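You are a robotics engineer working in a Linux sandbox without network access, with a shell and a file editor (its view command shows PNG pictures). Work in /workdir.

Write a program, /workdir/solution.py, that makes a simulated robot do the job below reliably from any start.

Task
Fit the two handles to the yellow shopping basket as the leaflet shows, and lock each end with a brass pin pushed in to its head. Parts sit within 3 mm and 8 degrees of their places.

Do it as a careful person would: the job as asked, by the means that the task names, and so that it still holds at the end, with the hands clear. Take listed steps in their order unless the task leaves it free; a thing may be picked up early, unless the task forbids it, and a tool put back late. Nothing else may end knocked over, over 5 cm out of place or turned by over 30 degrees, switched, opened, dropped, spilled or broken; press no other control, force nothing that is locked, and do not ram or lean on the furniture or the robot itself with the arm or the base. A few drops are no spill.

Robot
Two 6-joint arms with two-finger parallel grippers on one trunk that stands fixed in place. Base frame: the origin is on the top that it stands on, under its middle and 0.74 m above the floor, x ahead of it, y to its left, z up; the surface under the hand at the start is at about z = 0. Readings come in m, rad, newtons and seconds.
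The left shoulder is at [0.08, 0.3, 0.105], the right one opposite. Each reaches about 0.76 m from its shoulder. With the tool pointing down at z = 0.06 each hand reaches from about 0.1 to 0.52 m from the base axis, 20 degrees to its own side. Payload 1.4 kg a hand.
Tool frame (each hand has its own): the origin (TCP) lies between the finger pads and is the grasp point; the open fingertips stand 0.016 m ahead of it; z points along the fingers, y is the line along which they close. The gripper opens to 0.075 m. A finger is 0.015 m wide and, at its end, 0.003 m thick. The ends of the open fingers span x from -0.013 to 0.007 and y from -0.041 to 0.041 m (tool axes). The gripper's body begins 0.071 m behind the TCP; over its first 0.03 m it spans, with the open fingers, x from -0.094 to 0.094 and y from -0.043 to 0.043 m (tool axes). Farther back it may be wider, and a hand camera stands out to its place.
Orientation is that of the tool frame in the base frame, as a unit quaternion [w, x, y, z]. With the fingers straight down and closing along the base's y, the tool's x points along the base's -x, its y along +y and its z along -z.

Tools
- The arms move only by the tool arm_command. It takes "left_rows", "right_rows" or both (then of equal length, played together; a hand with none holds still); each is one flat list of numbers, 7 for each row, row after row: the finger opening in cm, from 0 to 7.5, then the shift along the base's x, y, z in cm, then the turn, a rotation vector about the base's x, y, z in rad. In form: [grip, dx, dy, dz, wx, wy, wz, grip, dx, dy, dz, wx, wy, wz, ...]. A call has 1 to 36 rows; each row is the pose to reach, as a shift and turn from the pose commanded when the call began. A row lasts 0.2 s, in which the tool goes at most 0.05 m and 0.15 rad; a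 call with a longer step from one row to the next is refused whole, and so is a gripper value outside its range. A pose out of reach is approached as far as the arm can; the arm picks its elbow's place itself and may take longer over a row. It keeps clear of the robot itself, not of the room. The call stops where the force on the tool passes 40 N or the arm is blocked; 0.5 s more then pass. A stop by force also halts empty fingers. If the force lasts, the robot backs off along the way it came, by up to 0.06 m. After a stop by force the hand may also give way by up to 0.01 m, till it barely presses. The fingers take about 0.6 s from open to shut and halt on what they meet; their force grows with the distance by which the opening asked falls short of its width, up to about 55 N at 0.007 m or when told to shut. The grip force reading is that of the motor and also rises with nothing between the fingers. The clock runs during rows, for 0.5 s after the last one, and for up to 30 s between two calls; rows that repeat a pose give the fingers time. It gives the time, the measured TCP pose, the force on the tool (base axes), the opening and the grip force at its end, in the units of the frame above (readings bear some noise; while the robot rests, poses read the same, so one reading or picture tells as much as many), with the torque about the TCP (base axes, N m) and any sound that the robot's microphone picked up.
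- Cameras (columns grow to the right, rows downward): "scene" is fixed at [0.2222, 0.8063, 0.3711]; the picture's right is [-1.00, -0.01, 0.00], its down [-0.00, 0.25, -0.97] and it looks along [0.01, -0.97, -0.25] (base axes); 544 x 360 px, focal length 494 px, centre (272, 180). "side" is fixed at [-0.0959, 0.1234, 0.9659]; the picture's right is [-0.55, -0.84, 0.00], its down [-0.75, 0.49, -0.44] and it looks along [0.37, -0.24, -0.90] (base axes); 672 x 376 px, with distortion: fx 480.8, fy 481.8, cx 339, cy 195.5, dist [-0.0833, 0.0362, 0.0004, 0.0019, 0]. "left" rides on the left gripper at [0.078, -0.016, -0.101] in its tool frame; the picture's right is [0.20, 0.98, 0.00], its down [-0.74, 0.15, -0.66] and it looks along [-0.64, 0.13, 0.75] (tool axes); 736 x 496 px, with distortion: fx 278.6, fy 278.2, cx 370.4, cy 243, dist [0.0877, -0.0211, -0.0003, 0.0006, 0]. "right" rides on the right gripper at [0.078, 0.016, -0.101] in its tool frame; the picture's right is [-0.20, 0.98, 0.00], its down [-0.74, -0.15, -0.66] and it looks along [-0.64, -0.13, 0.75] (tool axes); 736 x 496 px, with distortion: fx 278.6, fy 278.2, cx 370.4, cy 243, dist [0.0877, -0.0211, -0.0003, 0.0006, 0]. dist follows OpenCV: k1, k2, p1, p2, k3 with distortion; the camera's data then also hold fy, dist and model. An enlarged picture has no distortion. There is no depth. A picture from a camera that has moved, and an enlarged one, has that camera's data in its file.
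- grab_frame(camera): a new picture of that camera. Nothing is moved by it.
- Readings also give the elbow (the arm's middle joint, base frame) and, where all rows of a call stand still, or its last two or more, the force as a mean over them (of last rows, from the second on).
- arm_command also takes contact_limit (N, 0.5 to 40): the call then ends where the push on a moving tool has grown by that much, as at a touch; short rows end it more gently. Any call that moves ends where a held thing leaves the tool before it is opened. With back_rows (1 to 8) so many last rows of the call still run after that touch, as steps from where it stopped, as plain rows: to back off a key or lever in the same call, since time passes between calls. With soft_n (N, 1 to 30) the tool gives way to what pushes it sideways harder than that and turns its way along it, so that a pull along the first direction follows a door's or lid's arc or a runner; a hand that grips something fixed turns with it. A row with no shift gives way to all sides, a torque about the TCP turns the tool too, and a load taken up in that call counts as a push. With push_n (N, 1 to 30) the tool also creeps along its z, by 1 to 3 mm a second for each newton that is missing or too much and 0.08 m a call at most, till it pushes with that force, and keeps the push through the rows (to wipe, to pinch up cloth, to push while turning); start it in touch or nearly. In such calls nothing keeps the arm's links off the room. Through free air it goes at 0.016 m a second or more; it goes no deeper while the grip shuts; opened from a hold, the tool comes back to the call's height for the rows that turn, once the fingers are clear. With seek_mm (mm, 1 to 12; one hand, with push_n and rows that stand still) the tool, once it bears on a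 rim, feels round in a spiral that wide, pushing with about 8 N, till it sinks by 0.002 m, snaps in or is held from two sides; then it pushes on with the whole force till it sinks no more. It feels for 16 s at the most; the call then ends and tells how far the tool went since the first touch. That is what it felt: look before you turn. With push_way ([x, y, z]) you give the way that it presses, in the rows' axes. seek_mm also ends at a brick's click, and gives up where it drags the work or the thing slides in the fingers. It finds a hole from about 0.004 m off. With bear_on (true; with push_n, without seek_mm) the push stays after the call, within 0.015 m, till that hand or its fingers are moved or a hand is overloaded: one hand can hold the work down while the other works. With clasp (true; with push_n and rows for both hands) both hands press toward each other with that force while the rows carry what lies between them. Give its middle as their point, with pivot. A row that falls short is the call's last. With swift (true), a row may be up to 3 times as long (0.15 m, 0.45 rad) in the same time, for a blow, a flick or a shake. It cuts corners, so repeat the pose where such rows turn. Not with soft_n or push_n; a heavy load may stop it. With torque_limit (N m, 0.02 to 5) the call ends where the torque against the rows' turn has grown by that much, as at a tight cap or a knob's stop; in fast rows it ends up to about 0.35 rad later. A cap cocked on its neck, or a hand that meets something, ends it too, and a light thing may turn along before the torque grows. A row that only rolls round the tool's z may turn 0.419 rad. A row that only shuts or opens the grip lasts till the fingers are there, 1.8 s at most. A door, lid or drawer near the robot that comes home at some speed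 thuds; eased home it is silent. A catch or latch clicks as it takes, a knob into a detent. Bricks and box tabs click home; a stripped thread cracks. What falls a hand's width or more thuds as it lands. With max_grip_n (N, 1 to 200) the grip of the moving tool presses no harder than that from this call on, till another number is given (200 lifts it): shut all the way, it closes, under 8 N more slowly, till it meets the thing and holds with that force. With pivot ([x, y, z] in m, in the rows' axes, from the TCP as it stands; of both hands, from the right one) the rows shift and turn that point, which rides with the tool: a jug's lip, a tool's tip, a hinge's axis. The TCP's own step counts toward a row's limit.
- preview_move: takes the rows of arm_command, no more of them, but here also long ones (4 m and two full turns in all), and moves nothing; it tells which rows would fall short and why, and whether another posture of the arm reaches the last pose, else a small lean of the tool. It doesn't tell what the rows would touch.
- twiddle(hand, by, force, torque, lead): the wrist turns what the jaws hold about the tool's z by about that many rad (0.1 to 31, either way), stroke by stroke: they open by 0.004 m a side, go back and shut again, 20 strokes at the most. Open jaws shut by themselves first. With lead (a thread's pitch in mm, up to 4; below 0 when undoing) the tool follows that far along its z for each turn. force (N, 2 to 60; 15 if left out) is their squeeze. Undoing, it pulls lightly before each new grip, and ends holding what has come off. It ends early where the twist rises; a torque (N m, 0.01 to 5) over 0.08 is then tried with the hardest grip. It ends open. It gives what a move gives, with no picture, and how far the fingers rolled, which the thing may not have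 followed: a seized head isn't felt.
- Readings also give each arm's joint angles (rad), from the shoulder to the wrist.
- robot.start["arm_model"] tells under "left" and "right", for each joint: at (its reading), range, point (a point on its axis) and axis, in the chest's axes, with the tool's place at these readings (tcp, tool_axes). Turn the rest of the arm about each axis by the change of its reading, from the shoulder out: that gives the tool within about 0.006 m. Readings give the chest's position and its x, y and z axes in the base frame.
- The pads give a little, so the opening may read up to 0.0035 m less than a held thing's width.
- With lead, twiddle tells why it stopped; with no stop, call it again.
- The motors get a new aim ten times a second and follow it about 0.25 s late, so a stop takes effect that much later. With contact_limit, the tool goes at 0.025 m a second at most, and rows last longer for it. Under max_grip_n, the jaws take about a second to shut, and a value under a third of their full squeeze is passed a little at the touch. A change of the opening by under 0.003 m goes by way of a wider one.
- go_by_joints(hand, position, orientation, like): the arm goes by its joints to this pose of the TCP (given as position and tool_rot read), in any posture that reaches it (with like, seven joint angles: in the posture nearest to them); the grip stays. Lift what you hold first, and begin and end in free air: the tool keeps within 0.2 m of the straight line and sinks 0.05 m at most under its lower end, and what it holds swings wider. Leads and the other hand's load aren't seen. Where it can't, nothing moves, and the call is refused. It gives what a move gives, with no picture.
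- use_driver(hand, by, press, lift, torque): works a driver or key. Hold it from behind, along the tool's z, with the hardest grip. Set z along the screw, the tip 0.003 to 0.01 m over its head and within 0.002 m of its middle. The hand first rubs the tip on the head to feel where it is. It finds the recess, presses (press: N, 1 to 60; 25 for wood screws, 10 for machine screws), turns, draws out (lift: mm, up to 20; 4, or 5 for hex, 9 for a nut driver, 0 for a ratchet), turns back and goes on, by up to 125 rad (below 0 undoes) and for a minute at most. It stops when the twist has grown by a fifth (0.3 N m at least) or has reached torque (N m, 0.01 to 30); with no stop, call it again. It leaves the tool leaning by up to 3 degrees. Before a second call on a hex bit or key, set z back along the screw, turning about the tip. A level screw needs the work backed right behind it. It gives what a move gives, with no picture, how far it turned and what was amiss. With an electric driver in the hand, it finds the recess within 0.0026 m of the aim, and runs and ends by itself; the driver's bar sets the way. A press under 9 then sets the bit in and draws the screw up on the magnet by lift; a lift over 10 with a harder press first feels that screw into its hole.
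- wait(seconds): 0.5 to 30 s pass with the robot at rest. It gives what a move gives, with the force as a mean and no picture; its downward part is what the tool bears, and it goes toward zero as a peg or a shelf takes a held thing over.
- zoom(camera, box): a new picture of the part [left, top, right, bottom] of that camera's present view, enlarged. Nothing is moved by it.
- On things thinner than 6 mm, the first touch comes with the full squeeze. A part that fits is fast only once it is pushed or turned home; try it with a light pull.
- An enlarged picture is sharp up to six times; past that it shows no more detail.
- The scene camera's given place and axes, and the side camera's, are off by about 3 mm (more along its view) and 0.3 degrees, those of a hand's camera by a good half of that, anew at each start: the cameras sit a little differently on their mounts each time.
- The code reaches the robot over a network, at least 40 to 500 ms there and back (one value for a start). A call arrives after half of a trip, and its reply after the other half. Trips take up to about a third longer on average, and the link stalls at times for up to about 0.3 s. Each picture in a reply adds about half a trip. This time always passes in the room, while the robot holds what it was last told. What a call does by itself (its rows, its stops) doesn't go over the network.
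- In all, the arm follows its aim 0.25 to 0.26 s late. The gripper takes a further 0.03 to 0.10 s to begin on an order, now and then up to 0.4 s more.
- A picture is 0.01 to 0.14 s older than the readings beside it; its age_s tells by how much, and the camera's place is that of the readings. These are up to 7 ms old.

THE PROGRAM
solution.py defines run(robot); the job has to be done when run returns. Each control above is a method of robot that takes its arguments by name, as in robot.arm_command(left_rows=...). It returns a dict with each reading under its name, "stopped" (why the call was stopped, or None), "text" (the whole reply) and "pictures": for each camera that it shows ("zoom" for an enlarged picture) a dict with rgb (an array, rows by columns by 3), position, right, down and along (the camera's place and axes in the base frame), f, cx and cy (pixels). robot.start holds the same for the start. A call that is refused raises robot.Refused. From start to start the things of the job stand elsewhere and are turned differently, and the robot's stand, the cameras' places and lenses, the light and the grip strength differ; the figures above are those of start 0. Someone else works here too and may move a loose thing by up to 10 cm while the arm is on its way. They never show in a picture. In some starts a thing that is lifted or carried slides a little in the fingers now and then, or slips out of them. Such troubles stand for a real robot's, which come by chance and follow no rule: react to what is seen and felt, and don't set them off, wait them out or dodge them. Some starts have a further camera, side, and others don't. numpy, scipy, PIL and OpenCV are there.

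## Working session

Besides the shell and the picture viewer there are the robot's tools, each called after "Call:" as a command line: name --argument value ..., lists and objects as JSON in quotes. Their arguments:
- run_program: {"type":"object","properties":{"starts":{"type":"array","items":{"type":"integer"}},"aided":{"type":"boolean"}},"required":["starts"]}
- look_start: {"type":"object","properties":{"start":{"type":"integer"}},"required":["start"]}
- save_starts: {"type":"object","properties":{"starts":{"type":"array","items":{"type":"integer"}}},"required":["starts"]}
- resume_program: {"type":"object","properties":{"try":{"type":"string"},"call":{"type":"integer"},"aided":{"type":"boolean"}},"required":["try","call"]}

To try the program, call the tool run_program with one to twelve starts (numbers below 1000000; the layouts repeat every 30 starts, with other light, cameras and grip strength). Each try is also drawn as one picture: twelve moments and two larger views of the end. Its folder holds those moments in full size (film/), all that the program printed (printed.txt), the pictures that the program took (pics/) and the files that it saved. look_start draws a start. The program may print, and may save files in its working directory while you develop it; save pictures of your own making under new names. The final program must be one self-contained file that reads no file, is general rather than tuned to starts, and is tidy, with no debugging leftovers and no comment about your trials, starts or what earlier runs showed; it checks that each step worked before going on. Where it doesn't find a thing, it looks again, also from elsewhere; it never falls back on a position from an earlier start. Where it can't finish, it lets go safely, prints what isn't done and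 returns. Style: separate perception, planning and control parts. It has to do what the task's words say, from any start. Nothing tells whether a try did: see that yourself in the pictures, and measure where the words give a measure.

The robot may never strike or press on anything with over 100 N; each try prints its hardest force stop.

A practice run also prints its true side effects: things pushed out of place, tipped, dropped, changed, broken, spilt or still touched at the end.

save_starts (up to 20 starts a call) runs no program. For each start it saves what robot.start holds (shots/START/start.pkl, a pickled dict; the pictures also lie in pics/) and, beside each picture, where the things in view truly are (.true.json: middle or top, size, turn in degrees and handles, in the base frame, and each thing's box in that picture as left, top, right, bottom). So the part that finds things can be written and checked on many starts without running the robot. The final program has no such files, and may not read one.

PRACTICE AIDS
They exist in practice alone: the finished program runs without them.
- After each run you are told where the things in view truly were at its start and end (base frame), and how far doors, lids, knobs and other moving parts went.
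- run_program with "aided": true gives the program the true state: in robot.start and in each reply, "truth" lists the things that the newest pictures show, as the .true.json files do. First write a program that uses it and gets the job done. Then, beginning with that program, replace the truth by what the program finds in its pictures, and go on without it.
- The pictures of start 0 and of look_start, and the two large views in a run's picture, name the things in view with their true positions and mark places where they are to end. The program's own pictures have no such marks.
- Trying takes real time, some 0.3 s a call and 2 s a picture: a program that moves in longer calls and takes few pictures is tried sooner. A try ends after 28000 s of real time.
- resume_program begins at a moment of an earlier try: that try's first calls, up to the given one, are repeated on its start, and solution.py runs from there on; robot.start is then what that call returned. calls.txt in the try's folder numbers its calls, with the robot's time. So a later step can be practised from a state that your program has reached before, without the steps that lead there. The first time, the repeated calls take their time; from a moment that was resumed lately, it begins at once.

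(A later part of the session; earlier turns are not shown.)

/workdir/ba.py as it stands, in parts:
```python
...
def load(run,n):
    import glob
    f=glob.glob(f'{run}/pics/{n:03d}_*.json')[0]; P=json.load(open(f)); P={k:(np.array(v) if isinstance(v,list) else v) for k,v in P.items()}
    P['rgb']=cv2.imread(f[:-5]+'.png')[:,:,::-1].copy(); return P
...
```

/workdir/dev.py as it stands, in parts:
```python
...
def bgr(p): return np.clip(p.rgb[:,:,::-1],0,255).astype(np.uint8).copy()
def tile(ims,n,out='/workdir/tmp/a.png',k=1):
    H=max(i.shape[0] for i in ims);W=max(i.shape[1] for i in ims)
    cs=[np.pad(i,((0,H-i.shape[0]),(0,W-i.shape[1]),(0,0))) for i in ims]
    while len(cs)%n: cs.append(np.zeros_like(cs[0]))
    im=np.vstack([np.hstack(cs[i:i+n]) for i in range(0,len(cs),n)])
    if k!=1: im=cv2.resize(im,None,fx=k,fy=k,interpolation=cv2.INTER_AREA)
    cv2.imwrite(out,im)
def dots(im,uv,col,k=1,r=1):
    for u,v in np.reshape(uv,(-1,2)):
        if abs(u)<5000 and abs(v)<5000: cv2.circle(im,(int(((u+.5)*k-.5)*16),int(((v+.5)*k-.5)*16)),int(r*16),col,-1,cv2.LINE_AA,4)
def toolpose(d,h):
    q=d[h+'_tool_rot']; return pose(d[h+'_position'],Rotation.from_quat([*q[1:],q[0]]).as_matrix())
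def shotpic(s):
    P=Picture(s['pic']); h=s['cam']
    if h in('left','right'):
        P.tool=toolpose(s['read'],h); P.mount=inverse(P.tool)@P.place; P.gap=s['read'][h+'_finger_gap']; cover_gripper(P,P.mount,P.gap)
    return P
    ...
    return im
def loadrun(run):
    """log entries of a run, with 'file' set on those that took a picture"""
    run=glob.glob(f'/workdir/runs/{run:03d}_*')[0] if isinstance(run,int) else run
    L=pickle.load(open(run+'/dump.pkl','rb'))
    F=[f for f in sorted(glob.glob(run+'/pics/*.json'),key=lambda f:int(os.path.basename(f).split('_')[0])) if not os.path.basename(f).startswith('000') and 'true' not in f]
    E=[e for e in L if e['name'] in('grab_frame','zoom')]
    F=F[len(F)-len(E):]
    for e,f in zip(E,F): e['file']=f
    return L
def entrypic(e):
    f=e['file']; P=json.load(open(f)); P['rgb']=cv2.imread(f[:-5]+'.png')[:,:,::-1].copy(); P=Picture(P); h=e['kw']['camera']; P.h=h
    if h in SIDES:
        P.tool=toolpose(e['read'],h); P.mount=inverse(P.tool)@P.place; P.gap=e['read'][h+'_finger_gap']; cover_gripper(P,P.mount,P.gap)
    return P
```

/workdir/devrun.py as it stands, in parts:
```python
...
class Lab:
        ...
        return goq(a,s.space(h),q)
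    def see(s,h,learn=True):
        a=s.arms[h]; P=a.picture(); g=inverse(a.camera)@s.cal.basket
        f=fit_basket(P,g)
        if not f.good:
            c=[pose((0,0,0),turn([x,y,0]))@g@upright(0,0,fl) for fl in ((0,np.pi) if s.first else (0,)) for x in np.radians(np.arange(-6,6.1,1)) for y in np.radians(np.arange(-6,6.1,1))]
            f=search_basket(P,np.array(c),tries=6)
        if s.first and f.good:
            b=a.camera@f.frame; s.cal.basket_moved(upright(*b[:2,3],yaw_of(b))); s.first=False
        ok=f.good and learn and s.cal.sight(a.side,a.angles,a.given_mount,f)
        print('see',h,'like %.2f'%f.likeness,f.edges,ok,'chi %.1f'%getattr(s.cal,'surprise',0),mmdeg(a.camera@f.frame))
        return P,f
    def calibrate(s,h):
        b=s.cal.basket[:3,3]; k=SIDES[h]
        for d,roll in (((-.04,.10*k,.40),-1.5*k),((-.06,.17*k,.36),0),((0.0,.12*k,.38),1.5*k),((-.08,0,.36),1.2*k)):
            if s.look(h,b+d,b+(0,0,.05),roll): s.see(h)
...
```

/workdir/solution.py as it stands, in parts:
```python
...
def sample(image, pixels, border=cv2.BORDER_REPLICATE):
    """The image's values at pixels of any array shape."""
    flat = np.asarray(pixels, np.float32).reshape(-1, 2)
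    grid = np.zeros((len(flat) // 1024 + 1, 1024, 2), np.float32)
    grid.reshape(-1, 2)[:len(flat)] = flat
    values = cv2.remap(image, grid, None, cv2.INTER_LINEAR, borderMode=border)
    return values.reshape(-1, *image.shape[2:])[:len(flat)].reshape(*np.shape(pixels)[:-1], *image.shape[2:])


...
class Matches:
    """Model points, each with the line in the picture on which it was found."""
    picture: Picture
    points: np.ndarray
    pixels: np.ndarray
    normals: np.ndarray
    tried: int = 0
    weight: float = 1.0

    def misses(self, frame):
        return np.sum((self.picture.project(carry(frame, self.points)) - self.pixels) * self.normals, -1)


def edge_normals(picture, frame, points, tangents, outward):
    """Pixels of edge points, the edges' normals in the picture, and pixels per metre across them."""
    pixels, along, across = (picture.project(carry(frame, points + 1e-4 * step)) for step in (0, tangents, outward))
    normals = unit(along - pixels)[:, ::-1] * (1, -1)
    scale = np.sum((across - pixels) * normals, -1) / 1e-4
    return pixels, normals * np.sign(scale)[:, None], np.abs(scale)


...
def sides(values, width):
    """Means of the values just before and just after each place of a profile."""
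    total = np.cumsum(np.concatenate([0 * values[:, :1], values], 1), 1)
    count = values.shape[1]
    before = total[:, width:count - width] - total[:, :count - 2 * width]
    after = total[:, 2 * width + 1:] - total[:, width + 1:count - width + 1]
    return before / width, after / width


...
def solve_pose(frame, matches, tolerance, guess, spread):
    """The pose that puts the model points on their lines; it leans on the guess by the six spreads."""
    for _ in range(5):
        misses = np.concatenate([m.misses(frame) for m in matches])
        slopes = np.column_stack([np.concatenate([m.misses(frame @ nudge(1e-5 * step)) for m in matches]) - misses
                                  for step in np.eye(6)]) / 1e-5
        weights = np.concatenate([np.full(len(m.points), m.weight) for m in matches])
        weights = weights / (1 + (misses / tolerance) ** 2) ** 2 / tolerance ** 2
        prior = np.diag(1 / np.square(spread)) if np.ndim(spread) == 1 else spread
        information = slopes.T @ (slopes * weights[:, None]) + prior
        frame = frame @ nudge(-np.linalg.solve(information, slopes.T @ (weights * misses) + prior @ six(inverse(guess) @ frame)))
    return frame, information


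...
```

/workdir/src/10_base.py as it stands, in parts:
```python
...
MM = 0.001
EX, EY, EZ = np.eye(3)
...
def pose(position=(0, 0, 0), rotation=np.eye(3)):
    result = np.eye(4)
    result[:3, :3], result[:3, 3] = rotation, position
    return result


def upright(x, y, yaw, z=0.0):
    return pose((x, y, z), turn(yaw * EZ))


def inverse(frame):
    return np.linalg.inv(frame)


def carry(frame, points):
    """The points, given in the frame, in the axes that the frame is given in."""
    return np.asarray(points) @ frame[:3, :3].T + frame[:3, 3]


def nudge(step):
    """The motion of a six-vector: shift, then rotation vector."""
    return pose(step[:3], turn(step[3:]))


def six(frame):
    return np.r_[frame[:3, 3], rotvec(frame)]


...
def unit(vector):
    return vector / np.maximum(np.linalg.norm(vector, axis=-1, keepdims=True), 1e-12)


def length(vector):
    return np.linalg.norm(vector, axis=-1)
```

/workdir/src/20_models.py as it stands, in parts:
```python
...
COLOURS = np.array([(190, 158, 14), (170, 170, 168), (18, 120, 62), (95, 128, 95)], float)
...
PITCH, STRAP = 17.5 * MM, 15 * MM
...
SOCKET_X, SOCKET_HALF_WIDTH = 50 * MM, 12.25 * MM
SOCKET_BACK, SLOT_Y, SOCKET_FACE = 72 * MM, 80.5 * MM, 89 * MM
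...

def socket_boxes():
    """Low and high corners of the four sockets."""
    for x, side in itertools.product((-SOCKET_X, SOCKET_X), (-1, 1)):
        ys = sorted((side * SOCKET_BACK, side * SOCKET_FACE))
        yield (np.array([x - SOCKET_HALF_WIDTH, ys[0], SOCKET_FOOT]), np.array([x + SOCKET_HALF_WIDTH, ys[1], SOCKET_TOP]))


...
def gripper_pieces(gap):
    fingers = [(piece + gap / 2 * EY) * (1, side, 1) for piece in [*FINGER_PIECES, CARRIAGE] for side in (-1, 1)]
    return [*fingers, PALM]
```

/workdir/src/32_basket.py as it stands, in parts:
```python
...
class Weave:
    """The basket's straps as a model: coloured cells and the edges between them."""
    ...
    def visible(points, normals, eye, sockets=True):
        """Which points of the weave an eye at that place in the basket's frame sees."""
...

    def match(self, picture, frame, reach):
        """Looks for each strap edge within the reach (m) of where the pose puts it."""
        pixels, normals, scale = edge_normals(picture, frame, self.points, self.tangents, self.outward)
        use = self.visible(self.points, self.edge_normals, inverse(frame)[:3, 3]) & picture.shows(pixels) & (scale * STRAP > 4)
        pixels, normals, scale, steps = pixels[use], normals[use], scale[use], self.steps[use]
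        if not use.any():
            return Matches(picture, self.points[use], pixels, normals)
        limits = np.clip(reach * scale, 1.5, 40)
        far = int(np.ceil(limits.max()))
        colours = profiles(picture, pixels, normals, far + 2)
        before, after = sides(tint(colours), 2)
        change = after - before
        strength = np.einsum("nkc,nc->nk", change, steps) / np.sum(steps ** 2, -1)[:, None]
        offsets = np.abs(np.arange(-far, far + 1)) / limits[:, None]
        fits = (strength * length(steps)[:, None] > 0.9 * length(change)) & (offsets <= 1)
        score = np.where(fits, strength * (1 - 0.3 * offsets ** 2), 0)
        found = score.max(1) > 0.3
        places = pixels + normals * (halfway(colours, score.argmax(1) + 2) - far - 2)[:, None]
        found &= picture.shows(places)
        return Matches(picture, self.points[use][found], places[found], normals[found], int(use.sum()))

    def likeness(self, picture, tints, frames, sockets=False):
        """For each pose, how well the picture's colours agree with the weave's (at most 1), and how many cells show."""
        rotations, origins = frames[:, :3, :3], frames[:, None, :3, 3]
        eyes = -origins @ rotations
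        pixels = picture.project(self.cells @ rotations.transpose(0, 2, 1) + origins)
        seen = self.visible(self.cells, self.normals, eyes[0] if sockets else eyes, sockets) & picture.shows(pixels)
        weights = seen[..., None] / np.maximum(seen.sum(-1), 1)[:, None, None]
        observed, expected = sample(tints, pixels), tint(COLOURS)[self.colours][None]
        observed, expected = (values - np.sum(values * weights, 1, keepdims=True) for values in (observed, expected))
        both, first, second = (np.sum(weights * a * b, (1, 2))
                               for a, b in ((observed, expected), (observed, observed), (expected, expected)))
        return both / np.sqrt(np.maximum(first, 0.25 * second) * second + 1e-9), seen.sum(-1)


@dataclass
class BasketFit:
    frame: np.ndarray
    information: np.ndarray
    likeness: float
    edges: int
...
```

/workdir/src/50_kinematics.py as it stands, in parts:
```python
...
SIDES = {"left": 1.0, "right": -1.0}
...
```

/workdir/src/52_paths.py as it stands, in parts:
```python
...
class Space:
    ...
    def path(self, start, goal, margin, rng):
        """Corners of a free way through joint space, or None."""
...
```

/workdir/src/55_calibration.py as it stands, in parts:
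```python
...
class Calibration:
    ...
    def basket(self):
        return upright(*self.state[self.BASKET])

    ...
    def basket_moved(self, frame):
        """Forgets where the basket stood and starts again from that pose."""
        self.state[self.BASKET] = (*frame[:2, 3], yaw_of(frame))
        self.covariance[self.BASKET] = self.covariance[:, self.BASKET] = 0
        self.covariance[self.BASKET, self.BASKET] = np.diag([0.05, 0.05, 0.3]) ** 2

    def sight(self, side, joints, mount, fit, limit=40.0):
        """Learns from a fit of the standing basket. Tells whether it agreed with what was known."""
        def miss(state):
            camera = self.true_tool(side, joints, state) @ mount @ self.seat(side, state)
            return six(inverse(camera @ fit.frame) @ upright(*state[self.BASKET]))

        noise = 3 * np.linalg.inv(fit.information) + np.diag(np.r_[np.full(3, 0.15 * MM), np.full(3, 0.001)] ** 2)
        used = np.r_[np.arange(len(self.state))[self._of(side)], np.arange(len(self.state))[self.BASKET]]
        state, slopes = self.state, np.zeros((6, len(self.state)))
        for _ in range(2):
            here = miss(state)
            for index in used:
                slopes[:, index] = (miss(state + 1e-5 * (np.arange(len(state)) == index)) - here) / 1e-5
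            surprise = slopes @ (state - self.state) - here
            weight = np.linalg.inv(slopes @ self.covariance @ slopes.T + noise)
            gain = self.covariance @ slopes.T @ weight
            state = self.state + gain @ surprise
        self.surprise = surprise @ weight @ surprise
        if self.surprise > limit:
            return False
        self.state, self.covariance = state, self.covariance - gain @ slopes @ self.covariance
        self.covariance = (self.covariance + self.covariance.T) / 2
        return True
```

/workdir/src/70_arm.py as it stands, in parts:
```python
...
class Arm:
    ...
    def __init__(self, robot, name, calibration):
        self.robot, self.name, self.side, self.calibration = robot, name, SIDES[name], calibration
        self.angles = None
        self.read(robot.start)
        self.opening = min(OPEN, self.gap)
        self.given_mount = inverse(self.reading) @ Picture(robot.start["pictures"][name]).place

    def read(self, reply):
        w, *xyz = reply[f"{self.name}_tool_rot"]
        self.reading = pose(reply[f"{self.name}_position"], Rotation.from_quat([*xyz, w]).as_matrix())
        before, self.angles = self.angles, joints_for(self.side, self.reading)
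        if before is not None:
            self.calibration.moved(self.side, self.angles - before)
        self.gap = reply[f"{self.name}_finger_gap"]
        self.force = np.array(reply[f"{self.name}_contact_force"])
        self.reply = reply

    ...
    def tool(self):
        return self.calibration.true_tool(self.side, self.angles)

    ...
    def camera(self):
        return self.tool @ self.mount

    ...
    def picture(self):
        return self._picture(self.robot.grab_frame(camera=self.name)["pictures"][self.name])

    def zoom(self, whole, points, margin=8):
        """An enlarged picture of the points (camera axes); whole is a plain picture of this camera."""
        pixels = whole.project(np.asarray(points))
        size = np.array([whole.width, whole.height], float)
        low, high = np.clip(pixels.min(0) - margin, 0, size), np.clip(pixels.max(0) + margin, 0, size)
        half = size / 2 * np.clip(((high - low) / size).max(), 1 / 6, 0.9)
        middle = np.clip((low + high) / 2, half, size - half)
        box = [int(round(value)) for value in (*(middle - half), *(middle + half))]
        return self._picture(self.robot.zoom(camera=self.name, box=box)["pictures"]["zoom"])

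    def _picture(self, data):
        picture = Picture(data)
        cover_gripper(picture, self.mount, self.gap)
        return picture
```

View /workdir/tmp/a.png

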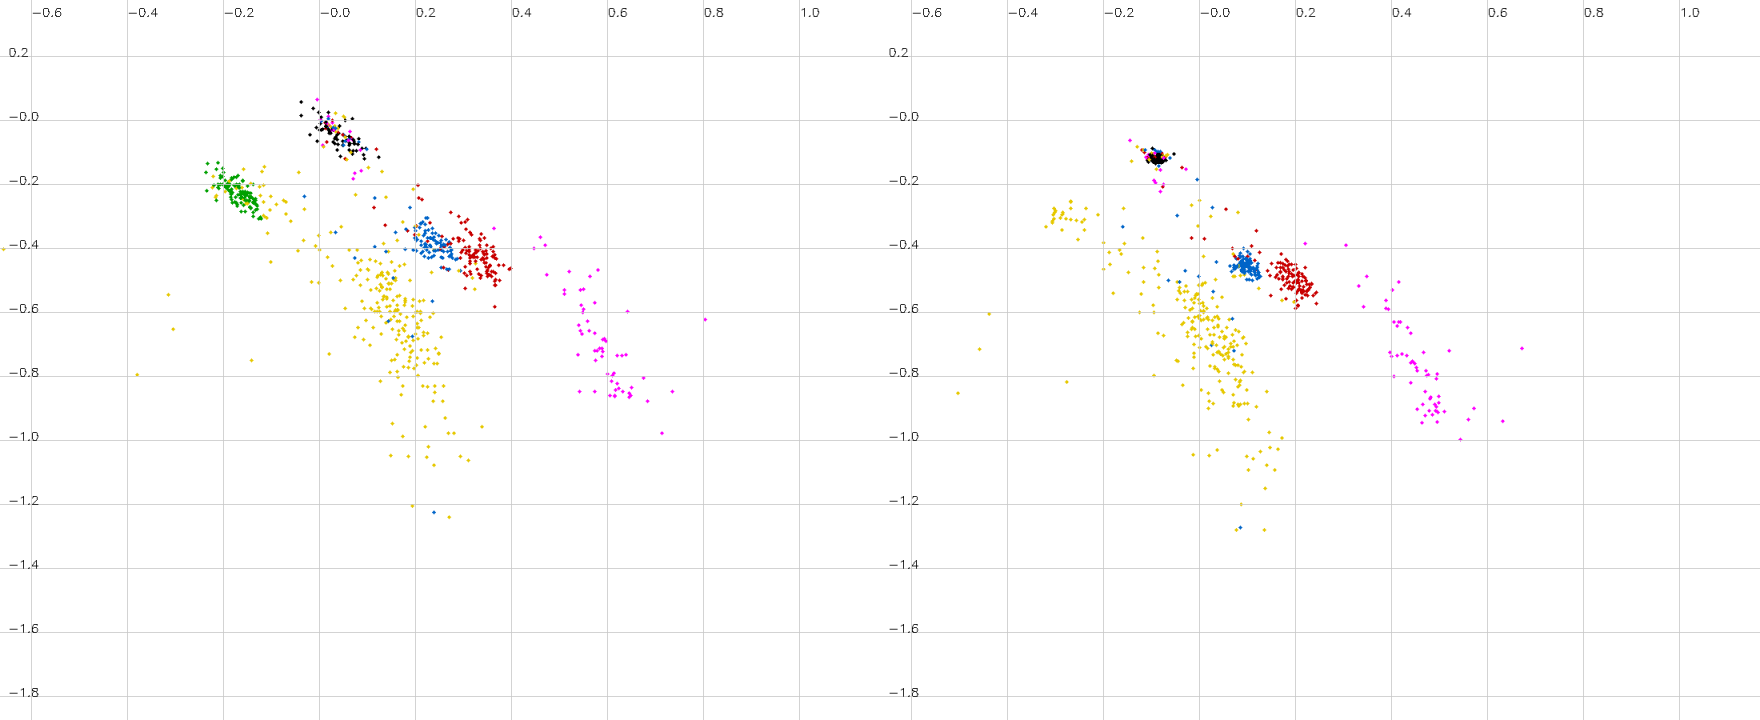

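```bash
cd /workdir; cat > src/30_picture.py <<'E'


# =============================================================================
# Perception: pictures
# =============================================================================

class Picture:
    """One picture with its lens and the pose of its camera in base axes."""

    def __init__(self, data, balance=1.0):
        self.rgb = np.asarray(data["rgb"], np.float32) * np.float32(balance)
        self.height, self.width = self.rgb.shape[:2]
        self.focal = np.array([data["f"], data.get("fy", data["f"])], float)
        self.centre = np.array([data["cx"], data["cy"]], float) - 0.5
        self.dist = np.array(data.get("dist", np.zeros(5)), float)
        axes = np.column_stack([data["right"], data["down"], data["along"]])
        self.camera = pose(data["position"], Rotation.from_matrix(axes).as_matrix())
        self.free = np.ones((self.height, self.width), np.float32)

    @property
    def eye(self):
        return self.camera[:3, 3]

    def project(self, points):
        """The pixels of points given in the camera's axes."""
        depth = points[..., 2]
        x, y = (points[..., i] / np.maximum(depth, 1e-3) for i in (0, 1))
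        k1, k2, p1, p2, k3 = self.dist
        r2 = x * x + y * y
        gain = 1 + r2 * (k1 + r2 * (k2 + r2 * k3))
        bent = np.stack([x * gain + 2 * p1 * x * y + p2 * (r2 + 2 * x * x),
                         y * gain + p1 * (r2 + 2 * y * y) + 2 * p2 * x * y], -1)
        bent[(r2 > 3.0) | (depth < 0.01)] = -50.0
        return bent * self.focal + self.centre

    def pixels(self, points):
        """The pixels of points given in base axes."""
        return self.project((np.asarray(points) - self.eye) @ self.camera[:3, :3])

    def shows(self, pixels):
        """Which pixels lie in the picture and are not covered."""
        return sample(self.free, pixels, cv2.BORDER_CONSTANT) > 0.99

    def cover(self, pieces, margin):
        """Marks the pixels of convex pieces (corners in base axes) as covered, with a margin in radians."""
        covered = np.zeros(self.free.shape, np.uint8)
        blend = np.linspace(0, 1, 7)[:, None, None, None]
        for piece in pieces:
            points = carry(inverse(self.camera), (blend * piece[:, None] + (1 - blend) * piece).reshape(-1, 3))
            points = points[(length(points[:, :2]) < 1.7 * points[:, 2]) & (points[:, 2] > 0.01)]
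            if len(points) > 2:
                cv2.fillConvexPoly(covered, cv2.convexHull(np.round(self.project(points)).astype(np.int32)), 1)
        self.free = self.free * (cv2.distanceTransform(1 - covered, cv2.DIST_L2, 3) > margin * self.focal[0])


def sample(image, pixels, border=cv2.BORDER_REPLICATE):
    """The image's values at pixels of any array shape."""
    flat = np.asarray(pixels, np.float32).reshape(-1, 2)
    grid = np.zeros((len(flat) // 1024 + 1, 1024, 2), np.float32)
    grid.reshape(-1, 2)[:len(flat)] = flat
    values = cv2.remap(image, grid, None, cv2.INTER_LINEAR, borderMode=border)
    return values.reshape(-1, *image.shape[2:])[:len(flat)].reshape(*np.shape(pixels)[:-1], *image.shape[2:])


def white_balance(rgb):
    """Gains that make the gripper's body, at the foot of a hand's picture, neutral grey."""
    height, width = rgb.shape[:2]
    grey = np.asarray(rgb[int(0.82 * height):int(0.94 * height), int(0.42 * width):int(0.55 * width)], float).mean((0, 1))
    return np.clip(grey[1] / grey, 0.8, 1.25)


def tint(rgb):
    """Redness and blueness; shade hardly changes them."""
    logs = np.log(np.asarray(rgb, np.float32) + 14)
    return logs[..., [0, 2]] - logs[..., 1:2]


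def ramp(values, none, full):
    return np.clip((values - none) / (full - none), 0, 1)


def handle_colour(rgb):
    red, blue = np.moveaxis(tint(rgb), -1, 0)
    return ramp(red + 0.12 * blue, 0.15, 0.23) * ramp(red, 0.56, 0.48) * ramp(blue + red, -0.42, -0.3)


def brass_colour(rgb):
    red, blue = np.moveaxis(tint(rgb), -1, 0)
    return ramp(blue + 1.2 * np.abs(red - 0.02), -0.2, -0.36) * ramp(red, -0.12, -0.04)


def table_colour(rgb):
    red, blue = np.moveaxis(tint(rgb), -1, 0)
    return ramp(np.hypot(red + 0.21, blue + 0.19), 0.17, 0.11)


# =============================================================================
# Perception: fitting a model's edges to pictures
# =============================================================================

@dataclass
class Matches:
    """Model points, each with the line in the picture on which it was found."""
    picture: Picture
    points: np.ndarray
    pixels: np.ndarray
    normals: np.ndarray
    tolerance: float = 1.0
    tried: int = 0

    def misses(self, frame):
        """Distances from the lines, in units of the tolerance."""
        return np.sum((self.picture.pixels(carry(frame, self.points)) - self.pixels) * self.normals, -1) / self.tolerance


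@dataclass
class Fit:
    """A pose in base axes, how well its six parts are known, and how well the model agreed."""
    frame: np.ndarray
    information: np.ndarray = field(default_factory=lambda: np.zeros((6, 6)))
    likeness: float = 0.0
    edges: int = 0


def edge_normals(picture, frame, points, tangents, outward):
    """Pixels of edge points, the edges' normals in the picture, and pixels per metre across them."""
    pixels, along, across = (picture.pixels(carry(frame, points + 1e-4 * step)) for step in (0, tangents, outward))
    normals = unit(along - pixels)[:, ::-1] * (1, -1)
    scale = np.sum((across - pixels) * normals, -1) / 1e-4
    return pixels, normals * np.sign(scale)[:, None], np.abs(scale)


def profiles(picture, pixels, normals, reach, stride=1.0):
    """Colours along each normal, out to so many strides, smoothed along the edge."""
    steps = stride * np.arange(-reach, reach + 1)[None, :, None]
    line = pixels[:, None] + steps * normals[:, None]
    sideways = stride * (normals[:, ::-1] * (1, -1))[:, None]
    return sum(sample(picture.rgb, line + shift * sideways) for shift in (-1, 0, 1)) / 3


def sides(values, width):
    """Means of the values just before and just after each place of a profile."""
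    total = np.cumsum(np.concatenate([0 * values[:, :1], values], 1), 1)
    count = values.shape[1]
    before = total[:, width:count - width] - total[:, :count - 2 * width]
    after = total[:, 2 * width + 1:] - total[:, width + 1:count - width + 1]
    return before / width, after / width


def halfway(colours, index, span=2):
    """Where between samples the colour has gone half the way from one side to the other."""
    window = np.take_along_axis(colours, (index[:, None] + np.arange(-span, span + 1))[..., None], 1)
    change = window[:, -1] - window[:, 0]
    share = np.einsum("nkc,nc->nk", window - window[:, :1], change) / np.maximum(np.sum(change ** 2, -1), 1)[:, None]
    return index + span - (np.clip(share, 0, 1).sum(1) - 0.5)


def solve_pose(frame, matches, guess, spread):
    """The pose that puts the model points on their lines; it leans on the guess by the six spreads."""
    prior = np.diag(1 / np.square(spread)) if np.ndim(spread) == 1 else np.linalg.inv(spread)
    for _ in range(4):
        misses = np.concatenate([m.misses(frame) for m in matches])
        slopes = np.column_stack([np.concatenate([m.misses(frame @ nudge(1e-5 * step)) for m in matches]) - misses
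                                  for step in np.eye(6)]) / 1e-5
        weights = 1 / (1 + misses ** 2) ** 2
        information = slopes.T @ (slopes * weights[:, None]) + prior
        frame = frame @ nudge(-np.linalg.solve(information, slopes.T @ (weights * misses) + prior @ six(inverse(guess) @ frame)))
    return frame, information


def match_outline(model, picture, frame, reach):
    """Looks, within the reach (m) of each point of the model's outline, for where its colour ends."""
    points, tangents, outward = model.outline(carry(inverse(frame), picture.eye))
    pixels, normals, _ = edge_normals(picture, frame, points, tangents, outward)
    use = picture.shows(pixels)
    points, pixels, normals = points[use], pixels[use], normals[use]
    if not use.any():
        return Matches(picture, points, pixels, normals)
    scale = picture.focal[0] / np.median(length(carry(frame, points) - picture.eye))
    stride = max(1.0, reach * scale / 12, 0.2 * MM * scale)
    far = int(np.ceil(max(reach * scale / stride, 2)))
    colours = profiles(picture, pixels, normals, far + 3, stride)
    inside, outside = sides(model.colour(colours), 3)
    before, after = sides(np.log(colours[:, 1:-1] + 14), 2)
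    sharp = np.minimum(length(after - before), 0.6)
    score = (inside - 0.8 * outside) * (0.2 + sharp) * (1 - 0.3 * (np.arange(-far, far + 1) / far) ** 2)
    places = pixels + normals * stride * (halfway(colours, score.argmax(1) + 3) - far - 3)[:, None]
    found = (score.max(1) > 0.12) & picture.shows(places)
    return Matches(picture, points[found], places[found], normals[found],
                   max(0.6, 0.25 * MM * scale, 0.4 * reach * scale), int(use.sum()))


def fit_outline(model, pictures, guess, spread, reaches, start=None):
    """Fits a model of one colour to pictures, with ever shorter reach."""
    frame = guess if start is None else start
    for reach in reaches:
        found = [match_outline(model, picture, frame, reach) for picture in pictures]
        if sum(len(m.points) for m in found) < 8:
            return Fit(guess)
        frame, information = solve_pose(frame, found, guess, spread)
    edges = sum(int(np.sum(np.abs(m.misses(frame)) < 1.5)) for m in found)
    return Fit(frame, information, edges / sum(m.tried for m in found), edges)
E
python3 - <<'E'
s=open('/workdir/src/32_basket.py').read()
a=s.index('    def match(self'); 
s=s[:a]+'''    def match(self, picture, frame, reach):
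        """Looks for each strap edge within the reach (m) of where the pose puts it."""
        eye = carry(inverse(frame), picture.eye)
        pixels, normals, scale = edge_normals(picture, frame, self.points, self.tangents, self.outward)
        use = self.visible(self.points, self.edge_normals, eye) & picture.shows(pixels) & (scale * STRAP > 4)
        pixels, normals, scale, steps = pixels[use], normals[use], scale[use], self.steps[use]
        if not use.any():
            return Matches(picture, self.points[use], pixels, normals)
        limits = np.clip(reach * scale, 1.5, 40)
        far = int(np.ceil(limits.max()))
        colours = profiles(picture, pixels, normals, far + 2)
        before, after = sides(tint(colours), 2)
        change = after - before
        strength = np.einsum("nkc,nc->nk", change, steps) / np.sum(steps ** 2, -1)[:, None]
        offsets = np.abs(np.arange(-far, far + 1)) / limits[:, None]
        fits = (strength * length(steps)[:, None] > 0.9 * length(change)) & (offsets <= 1)
        score = np.where(fits, strength * (1 - 0.3 * offsets ** 2), 0)
        places = pixels + normals * (halfway(colours, score.argmax(1) + 2) - far - 2)[:, None]
        found = (score.max(1) > 0.3) & picture.shows(places)
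        return Matches(picture, self.points[use][found], places[found], normals[found],
                       max(0.7, 0.4 * reach * picture.focal[0] / length(eye)), int(use.sum()))

    def likeness(self, picture, tints, frames, sockets=False):
        """For each pose, how well the picture's colours agree with the weave's (at most 1), and how many cells show."""
        frames = inverse(picture.camera) @ frames
        rotations, origins = frames[:, :3, :3], frames[:, None, :3, 3]
        eyes = -origins @ rotations
        pixels = picture.project(self.cells @ rotations.transpose(0, 2, 1) + origins)
        seen = self.visible(self.cells, self.normals, eyes[0] if sockets else eyes, sockets) & picture.shows(pixels)
        weights = seen[..., None] / np.maximum(seen.sum(-1), 1)[:, None, None]
        observed, expected = sample(tints, pixels), tint(COLOURS)[self.colours][None]
        observed, expected = (values - np.sum(values * weights, 1, keepdims=True) for values in (observed, expected))
        both, first, second = (np.sum(weights * a * b, (1, 2))
                               for a, b in ((observed, expected), (observed, observed), (expected, expected)))
        return both / np.sqrt(np.maximum(first, 0.25 * second) * second + 1e-9), seen.sum(-1)


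WEAVE_MODEL = Weave()
LOOSE = np.array([0.03, 0.03, 0.03, 0.15, 0.15, 0.15])


def is_basket(fit):
    return fit.likeness > 0.72 and fit.edges >= 50


def fit_basket(picture, guess, reaches=(8 * MM, 6 * MM, 4 * MM, 2.5 * MM, 1.5 * MM)):
    """The basket's pose, from a guess that is within about half a strap."""
    frame = guess
    for reach in reaches:
        found = WEAVE_MODEL.match(picture, frame, reach)
        if len(found.points) < 12:
            return Fit(guess)
        frame, information = solve_pose(frame, [found], guess, LOOSE)
    likeness, _ = WEAVE_MODEL.likeness(picture, tint(picture.rgb), frame[None], sockets=True)
    return Fit(frame, information, float(likeness[0]), int(np.sum(np.abs(found.misses(frame)) < 1.4)))


def search_basket(picture, frames, tries=12):
    """The best fit that can be reached from any of many rough poses."""
    blur = 3.5 * MM * picture.focal[0] / np.median(length(frames[:, :3, 3] - picture.eye))
    tints = cv2.GaussianBlur(tint(picture.rgb), (0, 0), blur)
    scores = []
    for batch in np.array_split(frames, len(frames) // 400 + 1):
        likeness, cells = WEAVE_MODEL.likeness(picture, tints, batch)
        scores.append(likeness * np.sqrt(cells))
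    scores = np.concatenate(scores)
    corners = np.array([(0.1, 0, 0.05), (-0.1, 0, 0.05)]) @ frames[:, :3, :3].transpose(0, 2, 1) + frames[:, None, :3, 3]
    best = Fit(frames[0])
    for _ in range(tries):
        index = scores.argmax()
        fit = fit_basket(picture, frames[index])
        if fit.likeness ** 2 * fit.edges > best.likeness ** 2 * best.edges:
            best = fit
        if is_basket(best) and best.likeness > 0.88:
            break
        scores[length(corners - corners[index]).max(1) < 12 * MM] = -np.inf
    return best


def basket_candidates(picture):
    """Poses of a basket that stands on the table wherever the picture shows much yellow."""
    tints = tint(picture.rgb)
    yellow = ((tints[..., 1] < -1.0) & (np.abs(tints[..., 0] - 0.2) < 0.35)) * picture.free
    grid = np.array([(x, y, 0.04) for x in np.arange(0.05, 0.5, 0.007) for y in np.arange(-0.35, 0.35, 0.007)])
    ring = np.array(list(itertools.product(np.linspace(-0.07, 0.07, 9), np.linspace(-0.07, 0.07, 9), [0])))
    density = sample(cv2.blur(yellow, (7, 7)), picture.pixels(grid[:, None] + ring), cv2.BORDER_CONSTANT).mean(1)
    places = grid[np.argsort(-density)[:330]]
    spins = np.array([upright(0, 0, yaw) for yaw in np.radians(np.arange(0, 360, 5))])
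    return (np.array([pose((x, y, 0)) for x, y, _ in places])[:, None] @ spins).reshape(-1, 4, 4)


def poses_about(picture, frame):
    """The pose as it would seem if the camera were turned by some degrees."""
    tilts = np.radians(np.arange(-6, 6.1, 1))
    return np.array([picture.camera @ nudge([0, 0, 0, a, b, 0]) @ inverse(picture.camera) @ frame for a in tilts for b in tilts])
'''
open('/workdir/src/32_basket.py','w').write(s)
s=open('/workdir/src/55_calibration.py').read()
s=s.replace('def sight(self, side, joints, mount, fit, limit=40.0):\n        """Learns from a fit of the standing basket.','def sight(self, side, joints, mount, seen, information, limit=40.0):\n        """Learns from the standing basket\'s pose in the camera\'s axes.').replace('camera @ fit.frame','camera @ seen').replace('fit.information','information')
open('/workdir/src/55_calibration.py','w').write(s)
s=open('/workdir/src/70_arm.py').read()
s=s.replace('''Picture(robot.start["pictures"][name]).place''','''Picture(robot.start["pictures"][name]).camera
        self.balance = white_balance(robot.start["pictures"][name]["rgb"])''')
s=s.replace('''points (camera axes); whole is a plain picture of this camera."""
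        pixels = whole.project(np.asarray(points))''','''points; whole is a plain picture taken from here."""
        pixels = whole.pixels(points)''').replace('''box=box)["pictures"]["zoom"])''','''box=box)["pictures"]["zoom"], whole.camera)''').replace('''["pictures"][self.name])

''','''["pictures"][self.name], self.camera)

''')
s=s[:s.index('    def _picture')]+'''    def _picture(self, data, camera):
        picture = Picture(data, self.balance)
        picture.camera = camera
        picture.cover([carry(camera @ inverse(self.mount), piece) for piece in gripper_pieces(self.gap)], 0.02)
        return picture
'''
open('/workdir/src/70_arm.py','w').write(s)
E
cat > src/34_parts.py <<'E'


# =============================================================================
# Perception: handles and pins
# =============================================================================

class HandleShape:
    """A flat arch. Origin: midway between the ends of its legs; x across the legs, z up."""

    colour = staticmethod(handle_colour)

    def __init__(self):
        edges = []
        for sign, rim in itertools.product((-1, 1), (-1, 1)):
            x = sign * (SOCKET_X + rim * LEG_WIDTH / 2)
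            edges += [((x, 0, z), (sign * rim, 0, 0), HANDLE_THICKNESS) for z in np.arange(9 * MM, ARCH_Z, 3 * MM)]
            for angle in np.arange(0.04, np.pi / 2, 0.08):
                out = np.array([sign * np.cos(angle), 0, np.sin(angle)])
                edges.append((abs(x) * out + ARCH_Z * EZ, rim * out, HANDLE_THICKNESS))
            edges += [((sign * SOCKET_X + rim * x, 0, 0), -EZ, 3.5 * MM) for x in np.array([0.7, 2.1, 3.5]) * MM]
        self.points, self.normals, self.thickness = map(np.array, zip(*edges))

    def outline(self, eye):
        """Points, tangents and outward directions of the outline that an eye at that place sees."""
        rim_seen = np.sum(self.normals * (eye - self.points), -1) > 0
        parts = []
        for face in (-1, 1):
            use = rim_seen != (face * eye[1] > self.thickness / 2)
            parts.append((self.points[use] + face * self.thickness[use, None] / 2 * EY,
                          np.cross(self.normals[use], EY), unit(self.normals[use] + face * EY)))
        return [np.concatenate(column) for column in zip(*parts)]


class PinShape:
    """A round pin. Origin: the middle of its head; x points to its tip."""

    colour = staticmethod(brass_colour)

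    def outline(self, eye):
        """Points, tangents and outward directions of the outline that an eye at that place sees."""
        edges, distance = [], max(length(eye[1:]), 2 * HEAD_RADIUS)
        toward = unit(eye * (0, 1, 1))
        aside = np.cross(EX, toward)
        hidden = max(0.0, -eye[0]) / distance * 3 * MM
        for radius, low, high in ((HEAD_RADIUS, -HEAD_HALF + 1.5 * MM, HEAD_HALF - MM),
                                  (SHANK_RADIUS, HEAD_HALF + 1.5 * MM + max(hidden, 1.7 * hidden), PIN_TIP - 3 * MM)):
            for sign in (-1, 1):
                out = radius / distance * toward + sign * np.sqrt(1 - (radius / distance) ** 2) * aside
                edges += [(x * EX + radius * out, EX, out) for x in np.arange(low, high, 0.9 * MM)]
        for x, radius, facing, angles in ((-HEAD_HALF, HEAD_RADIUS - 0.4 * MM, -1, np.linspace(-1.0, 1.0, 11)),
                                          (HEAD_HALF, HEAD_RADIUS - 0.2 * MM, 1, (-1.0, -0.85, -0.7, 0.7, 0.85, 1.0)),
                                          (PIN_TIP, 0.8 * MM, 1, (-0.5, 0, 0.5))):
            rim = -toward if facing * (eye[0] - x) > 0 else toward
            for angle in angles:
                out = np.cos(angle) * rim + np.sin(angle) * aside
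                edges.append((x * EX + radius * out, np.cross(EX, out), unit(facing * EX + out)))
        return map(np.array, zip(*edges))


HANDLE, PIN = HandleShape(), PinShape()
E
python3 - <<'E'
s=open('/workdir/src/20_models.py').read()
s=s.replace('''

def socket_boxes''','''LEG_WIDTH, HANDLE_THICKNESS, ARCH_Z, HANDLE_HEIGHT = 14 * MM, 7 * MM, 62 * MM, 119 * MM
SEATED_Z, STORED_Z = 71.5 * MM, 5 * MM
HEAD_RADIUS, HEAD_HALF, SHANK_RADIUS, PIN_TIP = 5.5 * MM, 7.5 * MM, 2.5 * MM, 23.5 * MM


def socket_boxes''',1)
open('/workdir/src/20_models.py','w').write(s)
s=open('/workdir/dev.py').read()
s=s[:s.index('def shotpic')]+'''def draw(P,k=1):
    im=bgr(P); im[P.free==0]=im[P.free==0]//2+np.array([60,0,0],np.uint8)
    return cv2.resize(im,None,fx=k,fy=k,interpolation=cv2.INTER_CUBIC) if k!=1 else im
def draw_basket(P,T,k=1,im=None):
    im=draw(P,k) if im is None else im
    m=WEAVE_MODEL.match(P,T,1.5*MM); dots(im,P.pixels(carry(T,m.points)),(0,0,255),k,1)
    for lo,hi in socket_boxes(): dots(im,P.pixels(carry(T,np.array(list(itertools.product(*zip(lo,hi)))))),(255,0,255),k,1.2)
    return im
def draw_outline(model,P,T,k=1,im=None,reach=MM):
    im=draw(P,k) if im is None else im
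    pts,_,_=model.outline(carry(inverse(T),P.eye)); dots(im,P.pixels(carry(T,pts)),(255,0,0),k,1.3)
    m=match_outline(model,P,T,reach); dots(im,m.pixels,(0,0,255),k,1.1)
    return im
def mmdeg(T): return (six(T)*[1e3,1e3,1e3,57.3,57.3,57.3]).round(2)
'''+s[s.index('def loadrun'):s.index('def entrypic')]+'''def entrypic(e):
    f=e['file']; P=json.load(open(f)); P['rgb']=cv2.imread(f[:-5]+'.png')[:,:,::-1].copy(); h=e['kw']['camera']
    first=sorted(glob.glob(os.path.dirname(f)+f'/*_{h}.png'))[0]
    P=Picture(P,white_balance(cv2.imread(first)[:,:,::-1])); P.h=h
    if h in SIDES:
        P.tool=toolpose(e['read'],h); P.mount=inverse(P.tool)@P.camera; P.gap=e['read'][h+'_finger_gap']
        if e.get('extra'): P.tool,P.mount=e['extra'][h]; P.camera=P.tool@P.mount
        P.cover([carry(P.tool,p) for p in gripper_pieces(P.gap)],0.02)
    return P
'''
open('/workdir/dev.py','w').write(s)
s=open('/workdir/devrun.py').read()
a=s.index('    def see('); b=s.index('    def calibrate')
s=s[:a]+'''    def see(s,h,learn=True):
        a=s.arms[h]; P=a.picture(); g=s.cal.basket
        f=fit_basket(P,g)
        if not is_basket(f):
            f=search_basket(P,np.concatenate([poses_about(P,g@upright(0,0,fl)) for fl in ((0,np.pi) if s.first else (0,))]),tries=6)
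        if s.first and is_basket(f):
            s.cal.basket_moved(f.frame); s.first=False
        seen=inverse(P.camera)@f.frame
        ok=is_basket(f) and learn and s.cal.sight(a.side,a.angles,a.given_mount,seen,f.information)
        print('see',h,'like %.2f'%f.likeness,f.edges,ok,'chi %.1f'%getattr(s.cal,'surprise',0),mmdeg(a.camera@seen))
        if is_basket(f): P.camera=s.cal.basket@inverse(seen)
        return P,f
'''+s[b:]
open('/workdir/devrun.py','w').write(s)
E
cat > t.py <<'E'
from dev import *
L=[e for e in loadrun(10) if 'file' in e]
B=upright(.29,.06,0); Ps=[]
for e in L[12:]:
    P=entrypic(e)
    if e['name']=='grab_frame':
        f=fit_basket(P,e['extra']['basket']); print(f.likeness,f.edges,mmdeg(f.frame)); cam=B@inverse(f.frame)@P.camera
    P.camera=cam; Ps.append(P)
g=B@pose((-.003,SLOT_Y,.122))
S=np.array([.005,.005,.005,.05,.05,.05])
for sel in ([0],[3],[7],[0,3],[0,7],[0,3,7],[0,1,2],[3,4,5,6],[7,8,9,10],range(11)):
    f=fit_outline(HANDLE,[Ps[i] for i in sel],g,S,np.array([6,4,2.5,1.5,1])*MM)
    print(list(sel),'%.2f'%f.likeness,f.edges,mmdeg(inverse(B)@f.frame),(np.sqrt(np.diag(np.linalg.inv(f.information)))*[1e3,1e3,1e3,57,57,57]).round(2))
tile([draw_outline(HANDLE,P,f.frame) for P in [Ps[i] for i in (0,1,2,3,5,6,7,8,9)]],3,k=.85)
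tile([np.repeat((handle_colour(entrypic(e).rgb)*255).astype(np.uint8)[...,None],3,2) for e in [L[i] for i in (0,1,5,8,12,13,14,15,17)]],3,'tmp/b.png',k=.6)
E
python3 t.py
```

```text
0.97684493897472 190 [291.8   63.77   2.62  -0.08   0.63   0.94]
0.9446563291287555 287 [290.19  62.65   0.4    0.59  -0.07   0.41]
0.9664458074483094 290 [290.57  60.26   0.81  -0.06  -0.07  -0.02]
[0] 0.78 81 [ -1.69  81.33 114.37   0.93  -0.4    0.35] [1.8  0.26 2.16 0.24 1.66 0.1 ]
[3] 0.68 94 [ -6.67  80.4  118.36  -0.3    1.27   0.95] [0.13 0.17 0.1  0.18 0.14 0.17]
[7] 0.64 82 [ -6.15  79.91 119.34  -0.22   0.94   2.34] [0.11 0.45 0.15 0.5  0.13 0.43]
[0, 3] 0.61 146 [ -6.8   80.51 118.86   0.62   1.4    0.66] [0.13 0.1  0.07 0.11 0.15 0.07]
[0, 7] 0.66 150 [ -6.23  80.65 118.98   0.79   0.44   0.65] [0.11 0.11 0.07 0.12 0.13 0.07]
[0, 3, 7] 0.60 217 [ -6.56  80.5  118.85   0.6    1.13   0.71] [0.09 0.09 0.04 0.09 0.1  0.06]
[0, 1, 2] 0.67 126 [ -1.4   81.4  113.85   0.92  -0.11   0.33] [1.78 0.28 2.06 0.24 1.46 0.1 ]
[3, 4, 5, 6] 0.76 220 [ -6.75  80.35 118.76   0.46   1.35   0.7 ] [0.07 0.1  0.08 0.13 0.08 0.1 ]
[7, 8, 9, 10] 0.70 223 [ -6.25  79.63 119.31  -0.38   0.95   1.84] [0.06 0.28 0.11 0.35 0.09 0.23]
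[0, 1, 2, 3, 4, 5, 6, 7, 8, 9, 10] 0.68 537 [ -6.59  80.5  118.83   0.68   1.13   0.67] [0.05 0.06 0.03 0.06 0.06 0.04]
```

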